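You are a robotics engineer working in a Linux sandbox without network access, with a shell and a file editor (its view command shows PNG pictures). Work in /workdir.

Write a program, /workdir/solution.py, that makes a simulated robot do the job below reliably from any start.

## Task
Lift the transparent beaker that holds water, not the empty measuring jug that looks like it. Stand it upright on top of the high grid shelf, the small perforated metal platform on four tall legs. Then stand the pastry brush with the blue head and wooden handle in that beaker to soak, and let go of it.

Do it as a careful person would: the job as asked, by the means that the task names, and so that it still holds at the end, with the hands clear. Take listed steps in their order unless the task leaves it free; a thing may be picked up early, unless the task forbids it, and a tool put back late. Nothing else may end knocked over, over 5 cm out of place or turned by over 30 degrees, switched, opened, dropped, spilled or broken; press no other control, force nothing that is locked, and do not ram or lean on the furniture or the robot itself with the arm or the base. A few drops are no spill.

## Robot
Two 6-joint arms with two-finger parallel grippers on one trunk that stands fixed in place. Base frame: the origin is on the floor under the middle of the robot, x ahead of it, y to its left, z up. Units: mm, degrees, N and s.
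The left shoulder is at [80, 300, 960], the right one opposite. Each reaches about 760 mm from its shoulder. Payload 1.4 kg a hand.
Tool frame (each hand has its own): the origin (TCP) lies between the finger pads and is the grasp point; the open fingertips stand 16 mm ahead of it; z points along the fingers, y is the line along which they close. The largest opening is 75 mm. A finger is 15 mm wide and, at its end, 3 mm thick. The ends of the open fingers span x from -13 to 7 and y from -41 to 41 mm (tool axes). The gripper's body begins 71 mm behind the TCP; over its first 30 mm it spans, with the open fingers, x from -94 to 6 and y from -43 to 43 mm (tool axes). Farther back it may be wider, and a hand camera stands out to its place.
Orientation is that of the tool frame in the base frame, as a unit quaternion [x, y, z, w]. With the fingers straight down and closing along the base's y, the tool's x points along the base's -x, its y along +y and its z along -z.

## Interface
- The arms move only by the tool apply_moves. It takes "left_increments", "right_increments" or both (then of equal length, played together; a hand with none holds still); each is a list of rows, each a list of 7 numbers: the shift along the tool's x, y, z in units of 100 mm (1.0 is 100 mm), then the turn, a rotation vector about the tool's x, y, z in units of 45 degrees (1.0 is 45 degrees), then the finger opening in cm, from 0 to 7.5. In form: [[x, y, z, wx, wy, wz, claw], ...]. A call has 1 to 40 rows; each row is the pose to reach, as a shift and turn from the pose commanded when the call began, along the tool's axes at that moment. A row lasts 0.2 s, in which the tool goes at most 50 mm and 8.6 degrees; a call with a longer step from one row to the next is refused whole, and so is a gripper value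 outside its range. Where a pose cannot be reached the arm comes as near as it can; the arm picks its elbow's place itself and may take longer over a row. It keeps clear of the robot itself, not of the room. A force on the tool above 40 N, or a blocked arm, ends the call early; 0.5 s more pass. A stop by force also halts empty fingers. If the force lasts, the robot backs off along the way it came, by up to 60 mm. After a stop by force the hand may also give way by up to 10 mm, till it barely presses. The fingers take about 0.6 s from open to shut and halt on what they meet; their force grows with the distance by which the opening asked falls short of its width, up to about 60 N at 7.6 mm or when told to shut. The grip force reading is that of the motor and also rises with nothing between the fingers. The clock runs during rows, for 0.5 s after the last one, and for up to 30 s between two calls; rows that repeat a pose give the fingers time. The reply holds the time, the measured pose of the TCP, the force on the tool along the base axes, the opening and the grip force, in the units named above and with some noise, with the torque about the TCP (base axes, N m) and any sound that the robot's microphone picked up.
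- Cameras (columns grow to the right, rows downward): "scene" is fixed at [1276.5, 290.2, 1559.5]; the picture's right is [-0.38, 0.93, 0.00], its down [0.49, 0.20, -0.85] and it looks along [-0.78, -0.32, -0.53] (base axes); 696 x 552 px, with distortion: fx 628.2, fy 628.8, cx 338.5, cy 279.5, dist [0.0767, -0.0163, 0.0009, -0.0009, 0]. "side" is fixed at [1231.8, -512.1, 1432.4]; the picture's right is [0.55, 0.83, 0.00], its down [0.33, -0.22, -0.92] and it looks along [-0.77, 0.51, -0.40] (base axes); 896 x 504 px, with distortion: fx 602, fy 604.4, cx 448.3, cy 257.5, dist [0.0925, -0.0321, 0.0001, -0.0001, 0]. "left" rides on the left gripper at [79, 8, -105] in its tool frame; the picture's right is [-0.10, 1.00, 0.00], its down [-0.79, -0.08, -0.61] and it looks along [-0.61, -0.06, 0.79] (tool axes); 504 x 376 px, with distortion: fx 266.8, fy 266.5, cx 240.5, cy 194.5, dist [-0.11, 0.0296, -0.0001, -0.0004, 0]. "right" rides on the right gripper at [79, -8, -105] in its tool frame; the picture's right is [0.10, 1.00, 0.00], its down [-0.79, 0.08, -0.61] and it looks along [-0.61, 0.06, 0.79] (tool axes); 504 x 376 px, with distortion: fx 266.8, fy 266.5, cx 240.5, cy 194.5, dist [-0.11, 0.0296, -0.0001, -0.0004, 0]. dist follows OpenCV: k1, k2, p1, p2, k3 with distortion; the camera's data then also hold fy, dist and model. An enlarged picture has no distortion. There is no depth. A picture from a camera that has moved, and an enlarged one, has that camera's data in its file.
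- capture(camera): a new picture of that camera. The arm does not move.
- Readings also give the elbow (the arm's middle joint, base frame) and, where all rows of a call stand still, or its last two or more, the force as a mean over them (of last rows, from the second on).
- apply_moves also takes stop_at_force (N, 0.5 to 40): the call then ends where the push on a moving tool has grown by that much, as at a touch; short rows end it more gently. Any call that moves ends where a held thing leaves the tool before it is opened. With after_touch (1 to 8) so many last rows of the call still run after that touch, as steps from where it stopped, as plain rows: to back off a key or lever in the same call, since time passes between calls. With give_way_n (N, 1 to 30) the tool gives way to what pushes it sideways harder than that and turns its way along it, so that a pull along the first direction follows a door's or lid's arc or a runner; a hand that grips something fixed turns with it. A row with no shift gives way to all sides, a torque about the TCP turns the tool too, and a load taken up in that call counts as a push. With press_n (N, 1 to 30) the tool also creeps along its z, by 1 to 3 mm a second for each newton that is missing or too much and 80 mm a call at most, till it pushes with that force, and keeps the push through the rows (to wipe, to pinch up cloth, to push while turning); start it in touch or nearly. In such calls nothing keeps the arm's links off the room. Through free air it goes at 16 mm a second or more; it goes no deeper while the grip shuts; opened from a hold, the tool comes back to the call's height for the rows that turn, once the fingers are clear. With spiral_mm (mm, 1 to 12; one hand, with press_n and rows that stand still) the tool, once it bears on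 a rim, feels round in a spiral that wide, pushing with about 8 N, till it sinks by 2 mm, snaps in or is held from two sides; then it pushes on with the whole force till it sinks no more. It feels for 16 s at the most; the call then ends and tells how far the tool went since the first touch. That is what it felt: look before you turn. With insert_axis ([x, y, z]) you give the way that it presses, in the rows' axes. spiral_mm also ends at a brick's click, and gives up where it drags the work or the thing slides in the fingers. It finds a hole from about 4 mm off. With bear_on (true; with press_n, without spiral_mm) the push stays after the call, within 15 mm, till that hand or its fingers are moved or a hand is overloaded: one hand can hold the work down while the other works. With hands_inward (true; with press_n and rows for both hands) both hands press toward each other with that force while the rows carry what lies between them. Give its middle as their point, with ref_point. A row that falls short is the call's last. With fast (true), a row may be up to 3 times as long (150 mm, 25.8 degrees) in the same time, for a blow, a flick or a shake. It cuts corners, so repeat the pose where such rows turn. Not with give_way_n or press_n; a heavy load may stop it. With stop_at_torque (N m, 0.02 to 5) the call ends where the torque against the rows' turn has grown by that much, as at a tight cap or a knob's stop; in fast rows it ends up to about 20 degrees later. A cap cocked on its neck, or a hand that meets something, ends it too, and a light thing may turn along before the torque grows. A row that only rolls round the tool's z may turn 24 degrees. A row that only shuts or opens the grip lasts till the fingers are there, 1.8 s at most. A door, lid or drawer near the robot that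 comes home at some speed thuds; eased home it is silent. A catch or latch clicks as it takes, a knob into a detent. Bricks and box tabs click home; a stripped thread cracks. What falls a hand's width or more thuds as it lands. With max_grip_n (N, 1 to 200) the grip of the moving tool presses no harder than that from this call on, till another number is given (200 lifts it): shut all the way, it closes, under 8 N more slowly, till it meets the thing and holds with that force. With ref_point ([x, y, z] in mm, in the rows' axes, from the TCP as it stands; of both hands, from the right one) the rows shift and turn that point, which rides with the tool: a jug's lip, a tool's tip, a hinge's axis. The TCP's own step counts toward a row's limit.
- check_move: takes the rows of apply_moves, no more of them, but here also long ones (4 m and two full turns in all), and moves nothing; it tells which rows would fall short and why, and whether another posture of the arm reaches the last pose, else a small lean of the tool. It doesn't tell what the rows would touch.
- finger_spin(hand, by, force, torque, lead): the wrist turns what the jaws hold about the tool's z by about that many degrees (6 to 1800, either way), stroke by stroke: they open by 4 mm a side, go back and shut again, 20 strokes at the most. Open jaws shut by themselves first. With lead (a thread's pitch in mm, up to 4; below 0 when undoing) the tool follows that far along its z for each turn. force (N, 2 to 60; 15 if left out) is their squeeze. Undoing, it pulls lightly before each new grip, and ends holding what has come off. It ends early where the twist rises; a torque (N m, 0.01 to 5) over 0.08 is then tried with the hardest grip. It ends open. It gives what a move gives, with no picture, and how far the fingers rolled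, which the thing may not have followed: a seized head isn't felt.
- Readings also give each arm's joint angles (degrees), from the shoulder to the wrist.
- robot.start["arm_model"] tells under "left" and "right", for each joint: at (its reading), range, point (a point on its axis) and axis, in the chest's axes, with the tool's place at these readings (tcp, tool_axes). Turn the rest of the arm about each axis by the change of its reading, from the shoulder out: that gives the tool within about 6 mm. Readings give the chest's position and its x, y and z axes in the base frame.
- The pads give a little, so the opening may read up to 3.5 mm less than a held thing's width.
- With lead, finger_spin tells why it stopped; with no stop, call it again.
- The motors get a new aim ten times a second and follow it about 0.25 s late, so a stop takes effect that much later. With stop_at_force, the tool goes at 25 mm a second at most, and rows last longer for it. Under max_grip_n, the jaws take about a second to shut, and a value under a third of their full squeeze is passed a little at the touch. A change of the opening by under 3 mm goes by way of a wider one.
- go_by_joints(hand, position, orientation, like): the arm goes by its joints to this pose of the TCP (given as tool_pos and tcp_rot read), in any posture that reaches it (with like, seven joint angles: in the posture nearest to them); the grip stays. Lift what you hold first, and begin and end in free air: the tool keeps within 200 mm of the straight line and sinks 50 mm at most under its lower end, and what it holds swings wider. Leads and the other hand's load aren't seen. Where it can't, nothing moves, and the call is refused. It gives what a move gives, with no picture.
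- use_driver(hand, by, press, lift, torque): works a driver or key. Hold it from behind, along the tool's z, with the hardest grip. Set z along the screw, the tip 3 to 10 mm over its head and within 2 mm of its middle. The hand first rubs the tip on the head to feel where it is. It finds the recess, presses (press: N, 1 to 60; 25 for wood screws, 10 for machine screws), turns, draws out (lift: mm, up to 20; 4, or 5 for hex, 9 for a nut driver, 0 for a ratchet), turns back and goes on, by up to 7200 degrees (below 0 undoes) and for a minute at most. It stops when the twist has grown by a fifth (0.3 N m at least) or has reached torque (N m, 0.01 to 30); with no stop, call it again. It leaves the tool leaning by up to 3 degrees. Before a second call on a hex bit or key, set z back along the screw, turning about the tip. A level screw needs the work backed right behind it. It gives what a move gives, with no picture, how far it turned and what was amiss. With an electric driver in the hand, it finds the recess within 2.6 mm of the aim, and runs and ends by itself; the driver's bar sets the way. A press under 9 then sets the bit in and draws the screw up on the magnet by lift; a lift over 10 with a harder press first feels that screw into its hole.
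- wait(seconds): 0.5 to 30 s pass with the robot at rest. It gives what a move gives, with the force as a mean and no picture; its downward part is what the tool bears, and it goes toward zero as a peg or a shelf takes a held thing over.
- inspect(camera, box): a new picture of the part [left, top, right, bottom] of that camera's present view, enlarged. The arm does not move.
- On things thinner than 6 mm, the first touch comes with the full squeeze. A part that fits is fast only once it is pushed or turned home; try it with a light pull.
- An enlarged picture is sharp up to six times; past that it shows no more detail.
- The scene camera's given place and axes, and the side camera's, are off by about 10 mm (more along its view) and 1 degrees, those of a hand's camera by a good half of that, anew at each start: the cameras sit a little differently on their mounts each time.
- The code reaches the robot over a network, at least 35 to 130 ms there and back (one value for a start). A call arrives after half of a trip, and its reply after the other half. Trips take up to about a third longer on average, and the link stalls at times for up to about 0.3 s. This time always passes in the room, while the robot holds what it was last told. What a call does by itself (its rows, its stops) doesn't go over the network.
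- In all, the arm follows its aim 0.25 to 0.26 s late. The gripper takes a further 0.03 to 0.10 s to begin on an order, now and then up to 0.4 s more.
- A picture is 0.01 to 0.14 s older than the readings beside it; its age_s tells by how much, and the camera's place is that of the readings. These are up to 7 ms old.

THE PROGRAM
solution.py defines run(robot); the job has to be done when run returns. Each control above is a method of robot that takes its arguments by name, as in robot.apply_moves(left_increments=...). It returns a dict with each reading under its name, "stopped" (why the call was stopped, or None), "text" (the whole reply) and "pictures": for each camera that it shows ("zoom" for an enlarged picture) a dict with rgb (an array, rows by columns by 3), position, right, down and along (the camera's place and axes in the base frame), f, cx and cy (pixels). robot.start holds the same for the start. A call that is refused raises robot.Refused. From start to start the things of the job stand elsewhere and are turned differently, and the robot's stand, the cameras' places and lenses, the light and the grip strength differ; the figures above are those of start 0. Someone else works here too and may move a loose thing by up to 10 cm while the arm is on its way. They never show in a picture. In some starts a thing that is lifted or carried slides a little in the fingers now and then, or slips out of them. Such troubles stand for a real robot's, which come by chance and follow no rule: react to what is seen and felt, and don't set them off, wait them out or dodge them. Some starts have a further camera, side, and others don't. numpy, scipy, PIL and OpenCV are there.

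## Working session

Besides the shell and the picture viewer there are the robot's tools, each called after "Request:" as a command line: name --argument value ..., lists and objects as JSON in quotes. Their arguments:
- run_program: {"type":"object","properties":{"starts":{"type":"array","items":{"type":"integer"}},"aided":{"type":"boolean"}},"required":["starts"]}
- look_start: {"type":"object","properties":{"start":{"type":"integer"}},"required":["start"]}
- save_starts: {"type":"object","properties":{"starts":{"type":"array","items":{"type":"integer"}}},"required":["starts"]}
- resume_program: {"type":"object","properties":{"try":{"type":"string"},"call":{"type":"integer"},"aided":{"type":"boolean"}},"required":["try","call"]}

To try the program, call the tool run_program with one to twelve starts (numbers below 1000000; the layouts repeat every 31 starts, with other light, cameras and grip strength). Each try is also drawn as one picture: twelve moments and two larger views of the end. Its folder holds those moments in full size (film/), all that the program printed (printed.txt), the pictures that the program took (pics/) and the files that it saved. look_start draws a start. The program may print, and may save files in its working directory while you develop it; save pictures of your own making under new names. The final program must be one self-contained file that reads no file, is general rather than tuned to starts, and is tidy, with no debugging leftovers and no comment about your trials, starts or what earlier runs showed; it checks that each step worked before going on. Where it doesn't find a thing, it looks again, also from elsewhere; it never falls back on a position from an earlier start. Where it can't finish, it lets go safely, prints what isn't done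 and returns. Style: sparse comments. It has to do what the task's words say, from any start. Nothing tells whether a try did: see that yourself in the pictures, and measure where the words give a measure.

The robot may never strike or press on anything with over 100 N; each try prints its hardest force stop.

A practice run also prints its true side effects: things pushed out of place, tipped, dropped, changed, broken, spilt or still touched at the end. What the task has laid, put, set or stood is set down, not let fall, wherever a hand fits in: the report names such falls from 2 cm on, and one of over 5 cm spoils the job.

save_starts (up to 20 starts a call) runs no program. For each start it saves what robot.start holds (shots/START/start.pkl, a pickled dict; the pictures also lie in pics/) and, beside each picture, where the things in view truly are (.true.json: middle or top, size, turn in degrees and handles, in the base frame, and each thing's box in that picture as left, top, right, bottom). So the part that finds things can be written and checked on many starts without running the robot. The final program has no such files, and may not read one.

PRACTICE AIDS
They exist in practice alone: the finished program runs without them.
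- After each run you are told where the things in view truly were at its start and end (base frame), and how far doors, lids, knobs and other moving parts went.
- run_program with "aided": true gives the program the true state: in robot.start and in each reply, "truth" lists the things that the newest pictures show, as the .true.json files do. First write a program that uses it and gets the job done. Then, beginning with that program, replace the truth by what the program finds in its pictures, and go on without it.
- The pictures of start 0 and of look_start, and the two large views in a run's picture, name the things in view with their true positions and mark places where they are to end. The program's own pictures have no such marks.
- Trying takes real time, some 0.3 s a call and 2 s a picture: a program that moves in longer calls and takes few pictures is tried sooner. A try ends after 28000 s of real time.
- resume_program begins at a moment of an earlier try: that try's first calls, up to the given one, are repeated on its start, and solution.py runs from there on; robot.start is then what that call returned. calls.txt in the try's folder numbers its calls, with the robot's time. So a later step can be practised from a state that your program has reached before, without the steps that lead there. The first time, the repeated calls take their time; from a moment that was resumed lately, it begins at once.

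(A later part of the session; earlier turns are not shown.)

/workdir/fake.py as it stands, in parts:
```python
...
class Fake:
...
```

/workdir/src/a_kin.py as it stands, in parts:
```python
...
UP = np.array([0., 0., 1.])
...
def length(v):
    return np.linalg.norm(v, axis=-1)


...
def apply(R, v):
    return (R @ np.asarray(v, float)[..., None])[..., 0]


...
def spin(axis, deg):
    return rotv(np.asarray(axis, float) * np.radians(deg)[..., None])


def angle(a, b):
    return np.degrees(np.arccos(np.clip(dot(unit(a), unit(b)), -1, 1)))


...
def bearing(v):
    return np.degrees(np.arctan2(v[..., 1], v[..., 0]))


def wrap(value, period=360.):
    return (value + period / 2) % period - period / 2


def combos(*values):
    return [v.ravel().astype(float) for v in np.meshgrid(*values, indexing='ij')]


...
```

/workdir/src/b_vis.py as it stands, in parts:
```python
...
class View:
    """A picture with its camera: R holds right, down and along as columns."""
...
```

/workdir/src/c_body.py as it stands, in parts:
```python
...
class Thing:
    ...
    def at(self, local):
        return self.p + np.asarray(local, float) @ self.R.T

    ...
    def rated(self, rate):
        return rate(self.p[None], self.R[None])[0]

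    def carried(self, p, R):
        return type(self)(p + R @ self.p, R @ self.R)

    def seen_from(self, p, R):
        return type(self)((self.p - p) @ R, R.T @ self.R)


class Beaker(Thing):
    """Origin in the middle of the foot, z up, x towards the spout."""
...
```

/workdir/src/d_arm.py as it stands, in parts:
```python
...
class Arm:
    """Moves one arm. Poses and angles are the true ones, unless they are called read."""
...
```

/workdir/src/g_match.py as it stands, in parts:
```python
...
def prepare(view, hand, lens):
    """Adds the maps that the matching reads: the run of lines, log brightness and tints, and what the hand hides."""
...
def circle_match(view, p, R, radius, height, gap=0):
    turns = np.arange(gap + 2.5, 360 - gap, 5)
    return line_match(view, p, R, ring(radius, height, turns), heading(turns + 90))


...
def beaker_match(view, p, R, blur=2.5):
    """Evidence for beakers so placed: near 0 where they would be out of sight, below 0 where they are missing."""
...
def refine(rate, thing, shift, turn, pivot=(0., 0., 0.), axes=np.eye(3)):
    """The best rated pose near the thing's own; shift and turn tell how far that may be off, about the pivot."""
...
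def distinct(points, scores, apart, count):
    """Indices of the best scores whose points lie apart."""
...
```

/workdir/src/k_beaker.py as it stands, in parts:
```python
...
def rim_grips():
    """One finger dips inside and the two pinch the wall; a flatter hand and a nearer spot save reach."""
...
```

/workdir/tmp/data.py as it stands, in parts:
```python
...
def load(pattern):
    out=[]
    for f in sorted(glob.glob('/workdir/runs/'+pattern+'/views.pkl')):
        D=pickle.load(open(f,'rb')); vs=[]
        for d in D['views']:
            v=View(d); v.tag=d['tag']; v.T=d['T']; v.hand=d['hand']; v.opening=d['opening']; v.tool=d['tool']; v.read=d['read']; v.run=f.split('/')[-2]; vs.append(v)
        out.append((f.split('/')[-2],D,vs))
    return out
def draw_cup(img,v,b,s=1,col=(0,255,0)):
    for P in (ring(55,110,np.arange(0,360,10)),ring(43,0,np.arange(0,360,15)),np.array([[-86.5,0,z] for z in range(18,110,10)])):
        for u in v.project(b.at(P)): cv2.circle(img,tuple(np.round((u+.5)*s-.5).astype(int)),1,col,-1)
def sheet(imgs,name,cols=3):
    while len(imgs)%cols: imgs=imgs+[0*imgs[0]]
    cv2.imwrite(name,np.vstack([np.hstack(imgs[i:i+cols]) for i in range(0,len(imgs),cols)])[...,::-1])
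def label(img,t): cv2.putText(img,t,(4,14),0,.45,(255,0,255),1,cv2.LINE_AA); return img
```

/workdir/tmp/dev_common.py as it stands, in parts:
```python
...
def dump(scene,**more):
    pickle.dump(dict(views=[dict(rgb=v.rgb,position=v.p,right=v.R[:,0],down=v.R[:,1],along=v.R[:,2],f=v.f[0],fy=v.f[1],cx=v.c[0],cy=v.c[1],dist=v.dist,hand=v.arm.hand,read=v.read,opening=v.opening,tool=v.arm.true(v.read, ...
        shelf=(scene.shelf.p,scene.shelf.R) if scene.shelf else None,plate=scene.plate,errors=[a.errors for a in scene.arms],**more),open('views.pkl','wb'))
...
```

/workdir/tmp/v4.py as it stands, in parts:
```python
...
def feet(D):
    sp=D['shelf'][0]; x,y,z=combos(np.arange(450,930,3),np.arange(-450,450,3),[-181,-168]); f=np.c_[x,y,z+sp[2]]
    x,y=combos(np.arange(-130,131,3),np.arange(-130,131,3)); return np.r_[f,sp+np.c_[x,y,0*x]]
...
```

View /workdir/tmp/m.png

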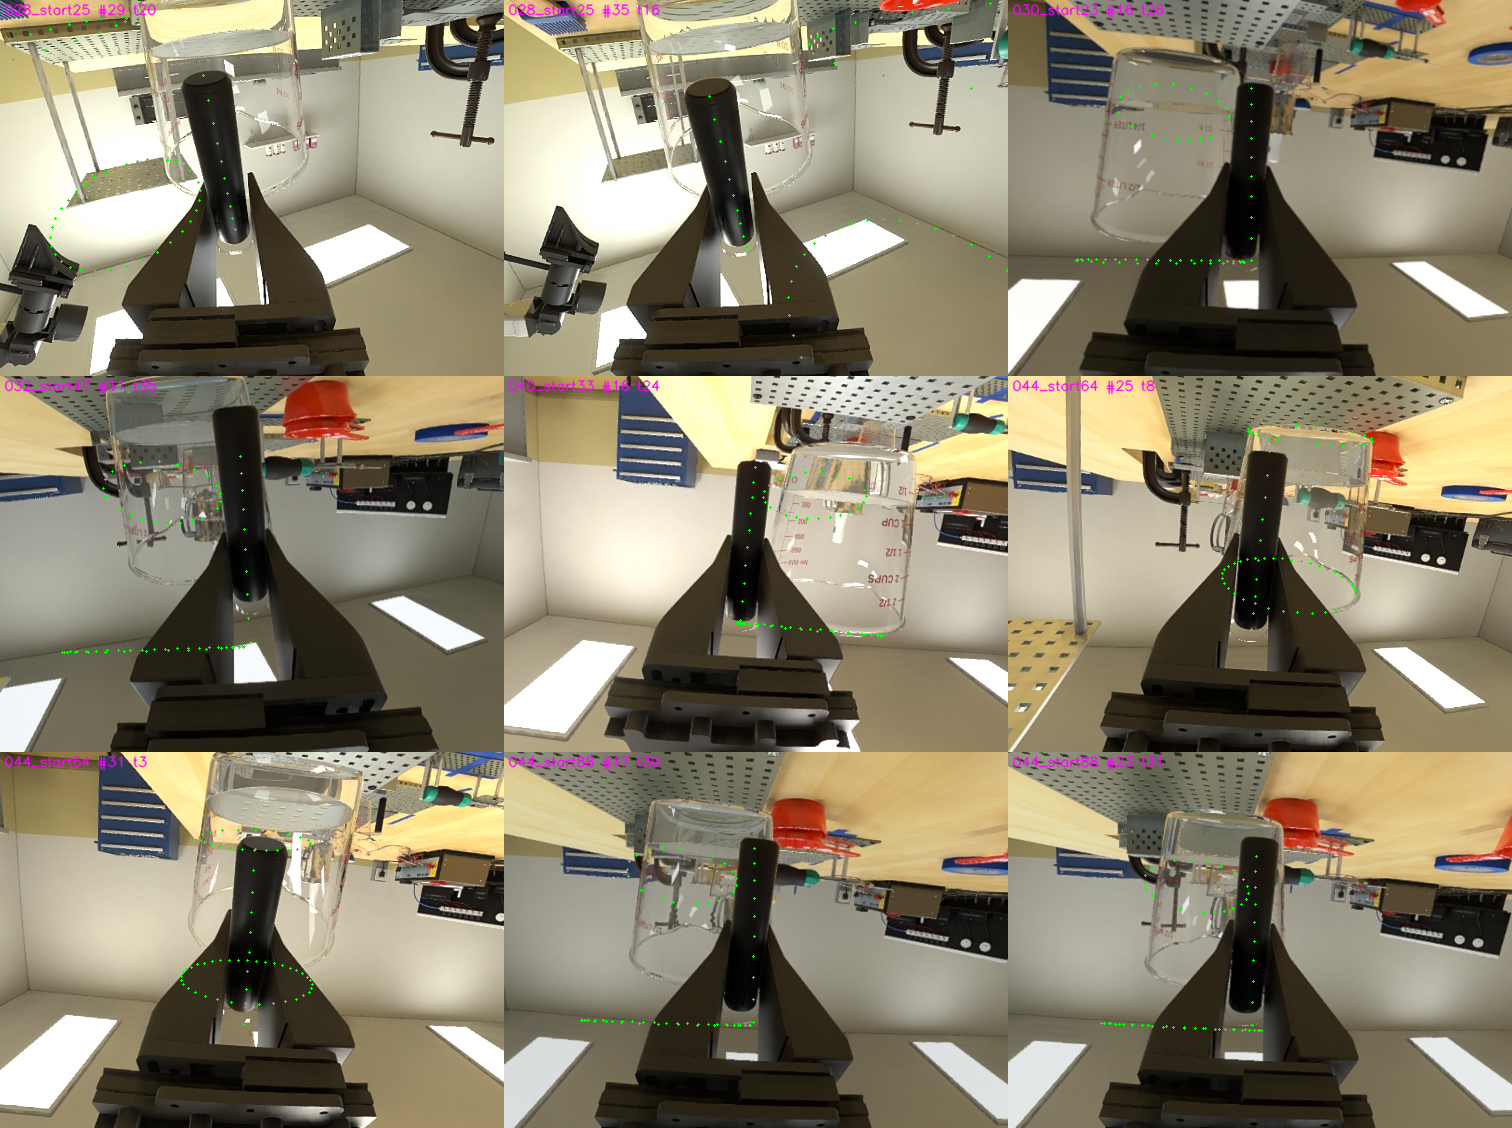

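```bash
cd /workdir && cat > tmp/h1.py <<'E'
import sys,os; sys.path.insert(0,'/workdir/tmp')
from data import *
import glob,re
L={}
def prep(v,n):
    n%=31
    if (n,v.hand) not in L: L[n,v.hand]=Arm(Fake(n),v.hand).lens
    prepare(v,v.hand,L[n,v.hand])
def prior(v0,v):
    p,R=v0.tool
    def rate(p,R): return beaker_match(v0,p,R,1.5)
    if v0.opening>30:
        yaw=bearing(R[:,2])+np.arange(-100,101,3.); Rs=spin(UP,yaw); ps=p-Rs@[-86.5,0,70]+R[:,2]*[6,6,0]
        c=[refine(rate,Beaker(ps[k],Rs[k]),[3,3,3],[0,0,3],[-86.5,0,70]) for k in distinct(yaw[:,None],beaker_match(v0,ps,Rs,3.5),10,8)]
        b=max(c,key=lambda b:b.rated(rate)); return b.seen_from(b.at([-86.5,0,70]),R)
def cases(pats):
    for name,D,vs in sum([load(p) for p in pats],[]):
        n=int(name.split('start')[1]); S=[(i,v) for i,v in enumerate(vs) if v.tag=='sight']; held=None
        plans=[]; plan=None; k=0
        for l in open(f'runs/{name}/printed.txt'):
            if l.startswith('plan'): plan=l
            if l.strip().startswith('sight ev'): plans.append(plan)
        for (i0,v0),(i,v),plan in zip(S,S[1:],plans[1:]):
            if v0.opening>22.5 and v.opening<22:
                prep(v0,n)
                if v0.opening>30: held=prior(v0,v)
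                else:
                    gp=np.array(plan.split('[')[1].split(']')[0].split(),float); p,R=v0.tool; G=rim_grips(); d=length(G.p-gp); ks=np.flatnonzero(d<d.min()+.15)
                    c=[Beaker(0*UP,np.eye(3)).seen_from(G.p[k],G.R[k]) for k in ks]
                    held=max(c,key=lambda h:h.carried(p+R[:,2]*3-3*UP,R).rated(lambda p,R:beaker_match(v0,p,R,3)))
            elif v.opening>22: held=None
            if held and v.opening<22:
                prep(v,n); yield name,i,v,held
if __name__=='__main__':
    out=[]
    for name,i,v,held in cases(['028_*','030_*','032_*','040_*','044_*']):
        out.append((name,i,{k:x for k,x in vars(v).items() if k not in('T','gray')},held.p,held.R))
    pickle.dump(out,open('tmp/held.pkl','wb')); print(len(out))
E
time python tmp/h1.py
cat > tmp/h2.py <<'E'
import sys; sys.path.insert(0,'/workdir/tmp')
from data import *
def cases():
    for name,i,d,p,R in pickle.load(open('/workdir/tmp/held.pkl','rb')):
        v=View.__new__(View); vars(v).update(d); yield name,i,v,Beaker(p,R)
def hanging_match(view,p,R,blur=1.5):
    score,seen=circle_match(view,p,R,41.5,1.5)
    return beaker_match(view,p,R,blur)+.6*(score-.25*seen)
def search_hanging(view,beaker,p,R,handle):
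    def rate(p,R): return hanging_match(view,p,R)
    swing,turn,slide=combos(np.arange(0,49,3),np.arange(-42,43,3) if handle else [-6,0,6],np.arange(0,21,5))
    down=R[:,1]*np.sign(np.cross(beaker.at(Beaker.MIDDLE)-p,-UP)@R[:,1])
    turned=spin(down,swing)@spin(beaker.R[:,2],turn); feet=p+apply(turned,beaker.p-p-np.outer(slide,beaker.R[:,2])); turned=turned@beaker.R
    odds=-swing/250-np.abs(turn)/400-slide/200
    ks=distinct(np.c_[swing,turn,slide],hanging_match(view,feet,turned,3.5)+odds,9,8)
    pivot=(p-beaker.p)@beaker.R
    found=[refine(rate,Beaker(feet[k],turned[k]),[4,4,5],[3,3,3],pivot) for k in ks]
    return found[np.argmax([b.rated(rate) for b in found]+odds[ks])],rate
if __name__=='__main__':
  ims=[]
  for name,i,v,held in cases():
    handle=length(held.p@held.R*[1,1,0])>75
    if handle!=(sys.argv[1]=='h'): continue
    p,R=v.tool; exp=held.carried(p,R); t=time.time()
    b,rate=search_hanging(v,exp,p,R,handle); o=refine(rate,exp,[4,4,6],[4,4,5],(p-exp.p)@exp.R)
    rel=lambda b:wrap(bearing(b.R.T@R[:,1])-90)
    s='%s #%d op %.1f turn0 %.0f | new %.2f t%.0f turn %.0f at %s | old %.2f t%.0f'%(name[:3]+name[9:],i,v.opening,rel(exp),b.rated(rate),angle(b.R[:,2],UP),rel(b),((p-b.p)@b.R).round(),o.rated(rate),angle(o.R[:,2],UP))
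    print(s,flush=True)
    if angle(b.R[:,2],UP)>9 or b.rated(rate)<.5:
        im=v.rgb.copy(); draw_cup(im,v,b); ims.append(label(im,s.split('|')[0]))
  print(len(ims),time.time()-t); sheet(ims[-12:],'tmp/m.png',3)
E
python tmp/h2.py h
```

```text
133
02816 #11 op 17.5 turn0 56 | new 0.88 t2 turn 50 at [-94.  -7.  80.] | old 0.84 t2
02816 #16 op 17.8 turn0 9 | new 0.82 t2 turn 8 at [-86.  -0.  69.] | old 0.81 t2
02816 #17 op 17.8 turn0 9 | new 0.77 t1 turn 7 at [-86.   0.  69.] | old 0.76 t2
02818 #36 op 17.5 turn0 -61 | new 0.98 t2 turn -61 at [-89.   2.  70.] | old 0.96 t2
02818 #37 op 17.5 turn0 -61 | new 0.91 t6 turn -61 at [-90.   2.  68.] | old 0.90 t6
02820 #23 op 17.4 turn0 56 | new 1.05 t2 turn 56 at [-88.  -4.  67.] | old 1.00 t1
02820 #24 op 17.4 turn0 56 | new 1.03 t1 turn 57 at [-88.  -3.  68.] | old 1.02 t1
02821 #11 op 18.3 turn0 31 | new 0.81 t1 turn 22 at [-86.   2.  67.] | old 0.79 t1
02821 #16 op 17.8 turn0 1 | new 0.84 t2 turn 1 at [-87.  -0.  69.] | old 0.84 t2
02821 #17 op 17.8 turn0 1 | new 0.74 t1 turn 2 at [-88.  -1.  69.] | old 0.74 t1
02825 #23 op 20.5 turn0 72 | new 0.78 t4 turn 64 at [-87.  -1.  86.] | old 0.75 t4
02825 #24 op 20.5 turn0 72 | new 0.79 t4 turn 62 at [-86.   2.  86.] | old 0.70 t5
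02825 #29 op 20.1 turn0 81 | new 0.85 t19 turn 65 at [-86.   1.  83.] | old 0.39 t3
02825 #30 op 20.2 turn0 81 | new 0.87 t19 turn 64 at [-85.   4.  83.] | old 0.45 t3
02825 #35 op 19.5 turn0 0 | new 0.85 t24 turn -0 at [-80.  -0.  83.] | old -0.12 t3
02825 #36 op 19.5 turn0 0 | new 0.80 t23 turn -0 at [-81.  -0.  83.] | old 0.04 t3
02825 #41 op 20.5 turn0 -1 | new 0.82 t20 turn -0 at [-83.   0.  86.] | old 0.05 t3
02825 #42 op 20.5 turn0 -1 | new 0.86 t20 turn -0 at [-83.   0.  86.] | old 0.05 t3
0289 #17 op 17.6 turn0 103 | new 0.42 t0 turn 143 at [-86.  -0.  70.] | old 0.28 t2
0289 #18 op 17.6 turn0 103 | new 0.27 t4 turn 108 at [-86.  -2.  70.] | old 0.21 t2
03016 #11 op 17.0 turn0 56 | new 0.85 t4 turn 51 at [-89.  -3.  66.] | old 0.82 t4
03016 #16 op 18.2 turn0 8 | new 0.78 t2 turn 8 at [-85.  -0.  69.] | old 0.79 t3
03016 #17 op 17.8 turn0 8 | new 0.73 t3 turn 5 at [-86.   1.  70.] | old 0.72 t3
0302 #21 op 17.4 turn0 -53 | new 0.84 t1 turn -53 at [-88.   2.  68.] | old 0.84 t1
0302 #22 op 17.3 turn0 -53 | new 0.75 t3 turn -53 at [-89.   2.  67.] | old 0.77 t3
03021 #11 op 18.3 turn0 32 | new 0.68 t1 turn 22 at [-88.   1.  67.] | old 0.70 t1
03023 #15 op 17.3 turn0 38 | new 0.75 t2 turn 37 at [-91.  -3.  69.] | old 0.75 t2
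03023 #16 op 17.3 turn0 38 | new 0.89 t2 turn 37 at [-90.  -2.  69.] | old 0.90 t2
03025 #22 op 17.5 turn0 53 | new 1.01 t2 turn 51 at [-86.   1.  64.] | old 1.01 t3
03025 #23 op 17.5 turn0 53 | new 0.91 t4 turn 52 at [-86.  -0.  66.] | old 0.86 t4
03026 #22 op 17.8 turn0 23 | new 0.80 t20 turn 12 at [-86.  -0.  81.] | old 0.05 t2
03026 #23 op 17.8 turn0 23 | new 0.79 t19 turn 12 at [-86.  -0.  81.] | old -0.12 t3
03026 #28 op 17.5 turn0 82 | new 0.51 t4 turn 62 at [-87.  -1.  68.] | old 0.53 t5
03026 #29 op 17.4 turn0 82 | new 0.26 t3 turn 90 at [-85.  -2.  67.] | old 0.21 t3
03029 #22 op 17.5 turn0 -61 | new 0.97 t2 turn -60 at [-89.   0.  67.] | old 0.97 t2
03029 #23 op 17.5 turn0 -61 | new 1.20 t5 turn -60 at [-89.   0.  67.] | old 1.20 t5
03030 #42 op 19.0 turn0 -2 | new 0.86 t16 turn 1 at [-86.  -0.  80.] | old 0.20 t4
03030 #43 op 17.1 turn0 -2 | new 1.25 t20 turn -5 at [-86.  -0.  76.] | old -0.06 t4
03233 #15 op 17.4 turn0 -64 | new 0.83 t2 turn -58 at [-86.  -3.  68.] | old 0.73 t2
03233 #16 op 17.3 turn0 -64 | new 0.84 t3 turn -60 at [-87.   1.  67.] | old 0.84 t2
03247 #11 op 17.1 turn0 46 | new 0.59 t13 turn 24 at [-90.  -2.  79.] | old -0.28 t4
03247 #16 op 17.8 turn0 2 | new 0.70 t2 turn 1 at [-86.  -1.  69.] | old 0.70 t2
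03247 #17 op 17.8 turn0 2 | new 0.66 t1 turn 1 at [-86.  -1.  69.] | old 0.67 t2
03249 #18 op 17.7 turn0 -61 | new 0.96 t2 turn -60 at [-88.  -0.  70.] | old 0.93 t2
03249 #19 op 17.7 turn0 -61 | new 0.84 t3 turn -61 at [-88.   1.  69.] | old 0.85 t2
03252 #10 op 19.5 turn0 33 | new 0.82 t0 turn 23 at [-84.   1.  70.] | old 0.78 t1
03252 #15 op 17.9 turn0 2 | new 0.98 t2 turn 1 at [-86.  -1.  70.] | old 0.92 t2
03252 #16 op 17.9 turn0 2 | new 0.93 t2 turn 1 at [-86.  -1.  70.] | old 0.93 t2
04033 #15 op 17.1 turn0 -54 | new 0.90 t3 turn -56 at [-90.   5.  70.] | old 0.85 t2
04033 #16 op 17.1 turn0 -54 | new 0.73 t3 turn -54 at [-88.   1.  69.] | old 0.73 t3
04061 #32 op 18.1 turn0 1 | new 0.78 t1 turn -0 at [-86.   0.  70.] | old 0.78 t1
04061 #33 op 18.1 turn0 1 | new 0.70 t3 turn -0 at [-85.  -0.  70.] | old 0.67 t3
04464 #25 op 18.2 turn0 -47 | new 0.82 t9 turn -22 at [-84.  -2.  69.] | old 0.34 t4
04464 #30 op 19.0 turn0 -30 | new 0.61 t1 turn -22 at [-86.  -1.  67.] | old 0.56 t2
04464 #31 op 16.0 turn0 -30 | new 0.64 t25 turn -11 at [-81.  -1.  71.] | old -0.12 t4
04480 #20 op 17.5 turn0 -31 | new 0.70 t1 turn -23 at [-89.  -0.  69.] | old 0.71 t1
04480 #21 op 17.9 turn0 -31 | new 0.56 t1 turn -23 at [-91.   0.  67.] | old 0.52 t2
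04483 #10 op 18.7 turn0 83 | new 0.56 t7 turn 57 at [-86.  -1.  69.] | old 0.45 t8
04483 #15 op 17.9 turn0 -1 | new 0.72 t2 turn 0 at [-88.   0.  70.] | old 0.72 t2
04483 #16 op 17.5 turn0 -1 | new 0.79 t3 turn 0 at [-86.   0.  70.] | old 0.79 t3
04488 #17 op 17.9 turn0 39 | new 0.69 t7 turn 21 at [-90.  -2.  71.] | old 0.11 t5
04488 #22 op 18.7 turn0 24 | new 0.74 t5 turn 14 at [-86.   1.  70.] | old 0.63 t4
04488 #23 op 18.6 turn0 24 | new 0.76 t5 turn 13 at [-86.   0.  70.] | old 0.74 t5
04488 #28 op 17.9 turn0 1 | new 0.73 t1 turn -1 at [-87.  -1.  70.] | old 0.74 t1
04488 #29 op 17.9 turn0 1 | new 0.55 t1 turn 1 at [-88.  -1.  70.] | old 0.57 t1
04491 #21 op 17.5 turn0 -54 | new 0.82 t0 turn -51 at [-89.   2.  68.] | old 0.84 t0
04491 #22 op 17.5 turn0 -54 | new 0.76 t4 turn -50 at [-87.  -1.  65.] | old 0.76 t4
04492 #27 op 17.5 turn0 -56 | new 0.93 t2 turn -55 at [-89.   2.  67.] | old 0.84 t2
04492 #28 op 17.5 turn0 -56 | new 0.75 t2 turn -56 at [-89.   3.  67.] | old 0.78 t2
15 0.812751054763794
real	0m31.913s
user	0m28.602s
sys	0m3.123s
```

View /workdir/tmp/m.png

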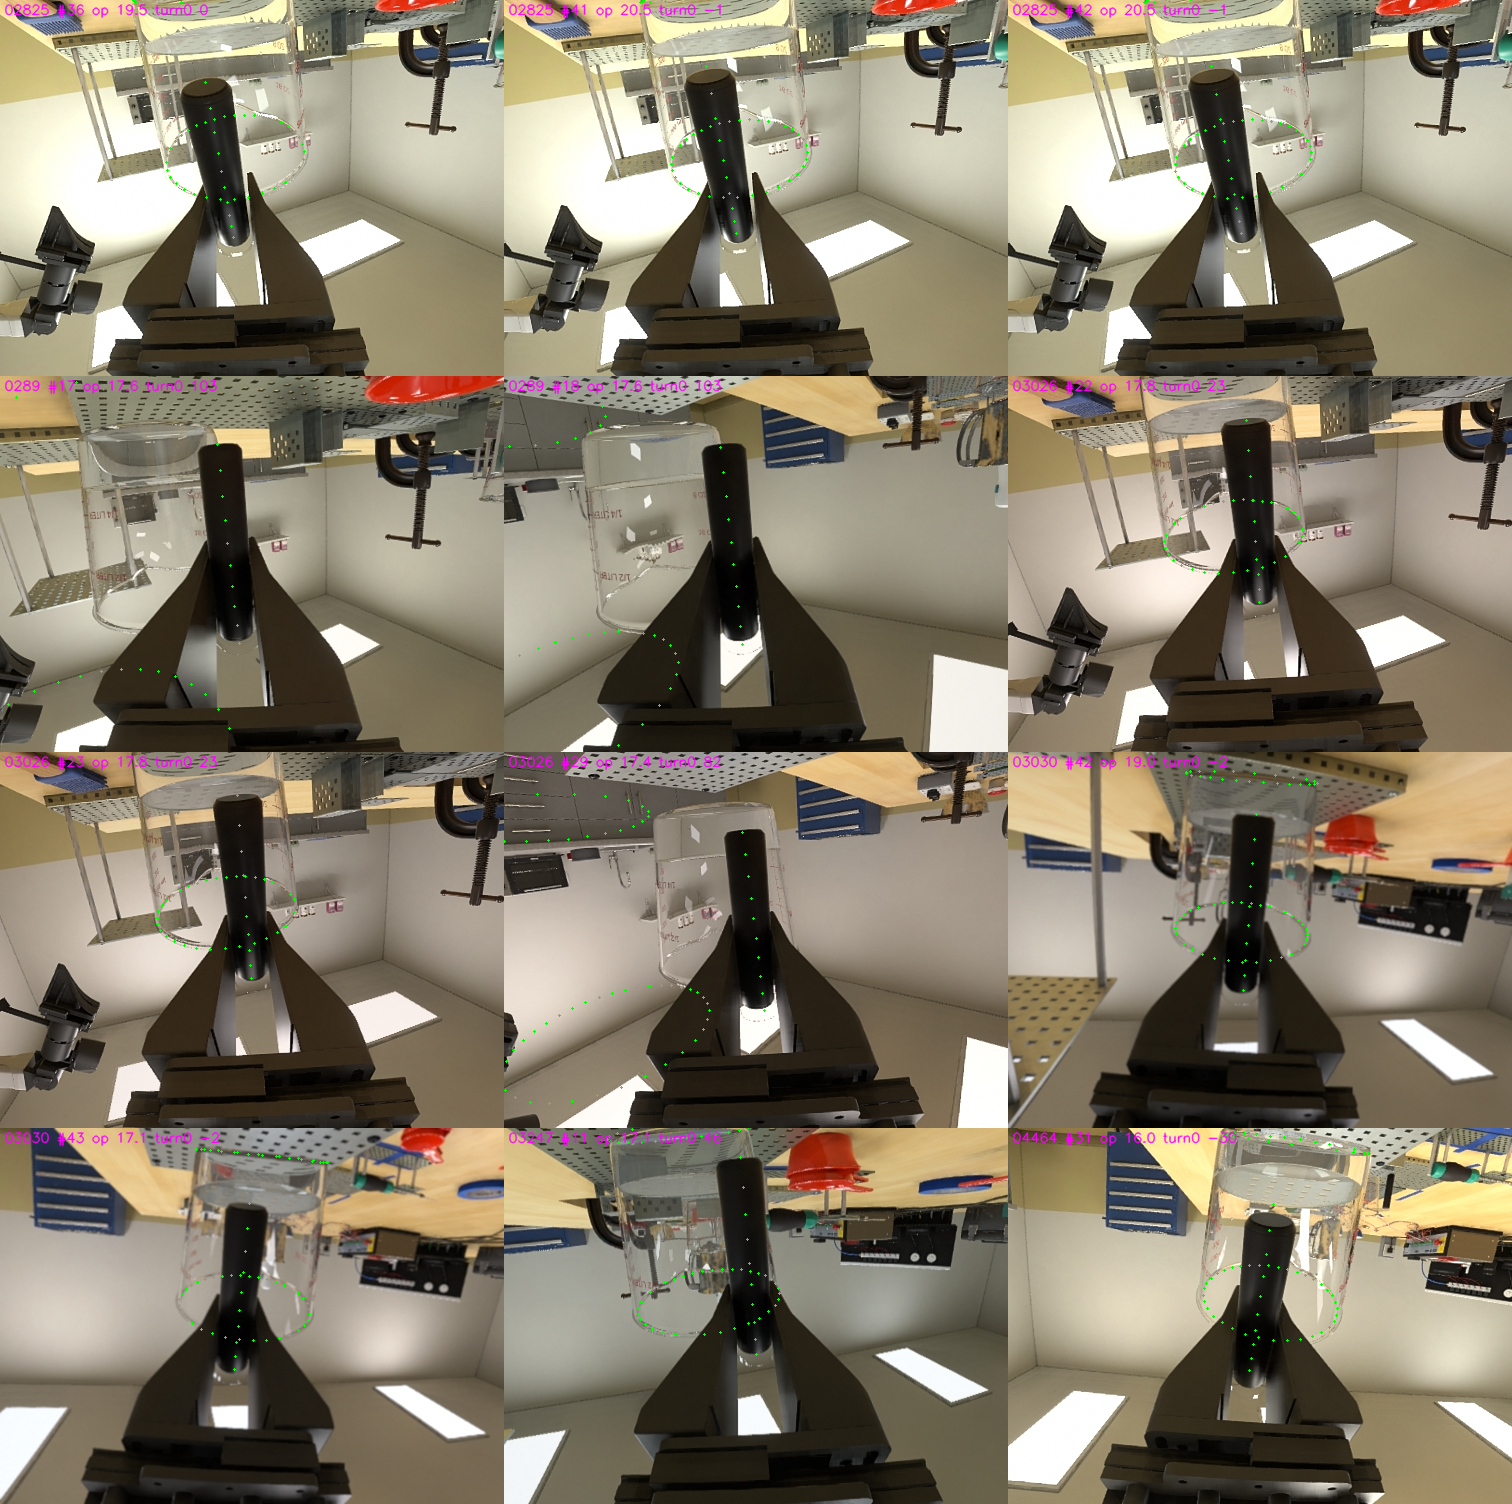

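```bash
cd /workdir && python tmp/h2.py r | cut -c1-110
```

```text
0281 #13 op 5.3 turn0 145 | new 0.87 t5 turn 147 at [ 29.  43. 105.] | old 0.83 t5
0281 #18 op 7.1 turn0 130 | new 0.91 t1 turn 133 at [38. 37. 98.] | old 0.87 t1
0281 #19 op 6.8 turn0 130 | new 1.07 t1 turn 133 at [38. 38. 98.] | old 1.06 t1
02818 #23 op 5.2 turn0 -145 | new 0.75 t4 turn -154 at [-21.  54. 108.] | old 0.80 t5
02818 #31 op 5.4 turn0 -140 | new 0.53 t4 turn -140 at [-35.  40. 112.] | old 0.46 t4
02820 #12 op 6.0 turn0 135 | new 0.79 t1 turn 141 at [ 33.  42. 103.] | old 0.75 t2
02820 #17 op 6.1 turn0 120 | new 1.18 t2 turn 125 at [-44. -28. 107.] | old 1.22 t2
02825 #16 op 4.8 turn0 50 | new 0.79 t2 turn 56 at [ 45. -31. 107.] | old 0.79 t2
0288 #10 op 6.2 turn0 -140 | new 0.59 t0 turn -140 at [ 31. -38. 102.] | old 0.60 t1
0288 #11 op 5.6 turn0 -140 | new 0.68 t1 turn -141 at [ 32. -42. 103.] | old 0.68 t2
0289 #10 op 5.2 turn0 120 | new 0.92 t2 turn 132 at [-39. -40. 109.] | old 0.77 t2
03023 #10 op 3.7 turn0 70 | new 0.69 t4 turn 67 at [ 48. -23. 111.] | old 0.72 t4
03025 #11 op 6.2 turn0 145 | new 0.49 t2 turn 145 at [-29. -43. 106.] | old 0.36 t1
03025 #16 op 4.6 turn0 40 | new 0.70 t1 turn 39 at [ 33. -43. 113.] | old 0.69 t2
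03026 #15 op 5.7 turn0 125 | new 0.73 t3 turn 131 at [-40. -34. 107.] | old 0.86 t2
03029 #12 op 6.8 turn0 175 | new 0.73 t3 turn 173 at [  5.  53. 103.] | old 0.67 t4
03030 #12 op 6.1 turn0 -125 | new 1.04 t3 turn -126 at [ 44. -29. 102.] | old 1.02 t3
03030 #26 op 4.4 turn0 -140 | new 0.35 t7 turn -137 at [-34.  44. 108.] | old 0.60 t8
03030 #31 op 5.7 turn0 -20 | new 0.52 t1 turn -18 at [ 19.  49. 103.] | old 0.54 t0
03030 #37 op 3.6 turn0 -35 | new 0.72 t1 turn -38 at [ 30.  45. 109.] | old 0.69 t2
03233 #10 op 4.7 turn0 -55 | new 0.68 t2 turn -47 at [ 39.  38. 108.] | old 0.54 t2
03249 #13 op 4.0 turn0 -140 | new 0.72 t4 turn -150 at [-22.  57. 114.] | old 0.73 t4
03257 #11 op 4.3 turn0 70 | new 0.38 t5 turn 62 at [ 46. -26. 119.] | old 0.12 t5
03261 #12 op 5.4 turn0 -165 | new 0.73 t1 turn -160 at [-17.  50. 106.] | old 0.74 t1
04033 #10 op 5.2 turn0 -60 | new 0.74 t2 turn -62 at [ 47.  28. 107.] | old 0.62 t2
04039 #13 op 6.6 turn0 -135 | new 0.69 t1 turn -134 at [ 37. -38. 103.] | old 0.59 t1
04039 #19 op 5.5 turn0 -140 | new 0.70 t3 turn -142 at [ 34. -42. 105.] | old 0.68 t3
04039 #30 op 5.4 turn0 -140 | new 0.77 t1 turn -142 at [ 34. -42. 105.] | old 0.77 t1
04039 #37 op 4.6 turn0 -125 | new 0.83 t1 turn -132 at [ 42. -33. 111.] | old 0.75 t1
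04039 #42 op 5.0 turn0 -145 | new 0.72 t1 turn -144 at [ 26. -44. 110.] | old 0.66 t1
04039 #48 op 5.4 turn0 -135 | new 0.76 t3 turn -136 at [ 37. -38. 104.] | old 0.77 t2
04039 #55 op 3.6 turn0 -140 | new 0.70 t4 turn -143 at [ 36. -42. 110.] | old 0.67 t4
04039 #62 op 7.1 turn0 -130 | new 0.67 t5 turn -131 at [ 37. -36. 102.] | old 0.72 t5
04039 #68 op 5.2 turn0 180 | new 0.65 t3 turn 176 at [  3. -54. 105.] | old 0.50 t1
04039 #69 op 5.2 turn0 -180 | new 0.68 t1 turn 176 at [ -3. -54. 107.] | old 0.69 t1
04061 #13 op 7.5 turn0 -125 | new 0.87 t4 turn -126 at [ 39. -34.  99.] | old 0.85 t4
04061 #22 op 5.3 turn0 -140 | new 0.43 t2 turn -139 at [-33.  44. 110.] | old 0.30 t2
04061 #27 op 9.3 turn0 -45 | new 0.64 t2 turn -39 at [ 37.  33. 100.] | old 0.69 t3
04463 #10 op 6.5 turn0 -135 | new 0.96 t1 turn -135 at [ 39. -37. 103.] | old 1.00 t1
04463 #15 op 5.3 turn0 -125 | new 0.79 t1 turn -128 at [ 43. -32. 108.] | old 0.79 t1
04463 #25 op 6.6 turn0 -35 | new 0.82 t12 turn -35 at [32. 38. 91.] | old 0.13 t6
04463 #26 op 5.7 turn0 -35 | new 0.97 t8 turn -33 at [30. 41. 99.] | old 0.87 t8
04464 #15 op 5.3 turn0 -50 | new 0.75 t2 turn -49 at [ 41.  35. 106.] | old 0.73 t1
04464 #20 op 5.5 turn0 -20 | new 0.62 t0 turn -26 at [ 22.  52. 104.] | old 0.60 t0
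04470 #11 op 5.6 turn0 -140 | new 0.56 t4 turn -138 at [ 36. -41. 106.] | old 0.56 t4
04470 #20 op 6.1 turn0 -140 | new 0.75 t1 turn -141 at [ 29. -40. 105.] | old 0.64 t2
04470 #26 op 6.6 turn0 -140 | new 0.60 t1 turn -138 at [ 33. -40. 104.] | old 0.64 t1
04470 #33 op 5.6 turn0 -140 | new 0.63 t4 turn -139 at [ 33. -42. 107.] | old 0.66 t4
04470 #38 op 6.0 turn0 -145 | new 0.72 t1 turn -142 at [ 32. -41. 103.] | old 0.73 t1
04470 #45 op 6.5 turn0 -145 | new 0.69 t1 turn -144 at [ 28. -44. 104.] | old 0.66 t1
04470 #51 op 5.9 turn0 150 | new 0.83 t1 turn 153 at [ 24.  48. 108.] | old 0.77 t3
04470 #57 op 5.3 turn0 -170 | new 0.36 t4 turn -180 at [  1.  55. 109.] | old 0.77 t6
04470 #62 op 4.0 turn0 -115 | new 0.51 t3 turn -108 at [ 48. -22. 115.] | old 0.34 t4
04470 #68 op 6.4 turn0 -125 | new 0.70 t3 turn -126 at [ 40. -33. 106.] | old 0.74 t3
04470 #74 op 3.6 turn0 -115 | new 0.69 t3 turn -125 at [ 46. -26. 111.] | old 0.35 t3
04470 #79 op 4.2 turn0 -120 | new 0.73 t4 turn -125 at [ 45. -27. 109.] | old 0.65 t4
04470 #80 op 4.2 turn0 -120 | new 0.87 t4 turn -126 at [ 46. -30. 108.] | old 0.82 t4
04480 #10 op 2.5 turn0 -140 | new 0.68 t6 turn -148 at [-23.  53. 116.] | old 0.64 t6
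04480 #15 op 5.8 turn0 -50 | new 0.49 t2 turn -51 at [ 41.  32. 104.] | old 0.51 t2
04488 #12 op 4.9 turn0 70 | new 0.46 t2 turn 63 at [ 46. -25. 116.] | old 0.31 t4
04491 #11 op 5.9 turn0 -145 | new 0.99 t2 turn -145 at [ 26. -45. 104.] | old 0.90 t2
04491 #16 op 5.5 turn0 -130 | new 1.15 t1 turn -130 at [-41.  34. 106.] | old 1.16 t1
04492 #13 op 6.3 turn0 -160 | new 0.76 t2 turn -161 at [-21.  47. 101.] | old 0.65 t2
04492 #22 op 4.9 turn0 -120 | new 0.71 t2 turn -128 at [-46.  34. 108.] | old 0.45 t2
8 0.8575706481933594
```

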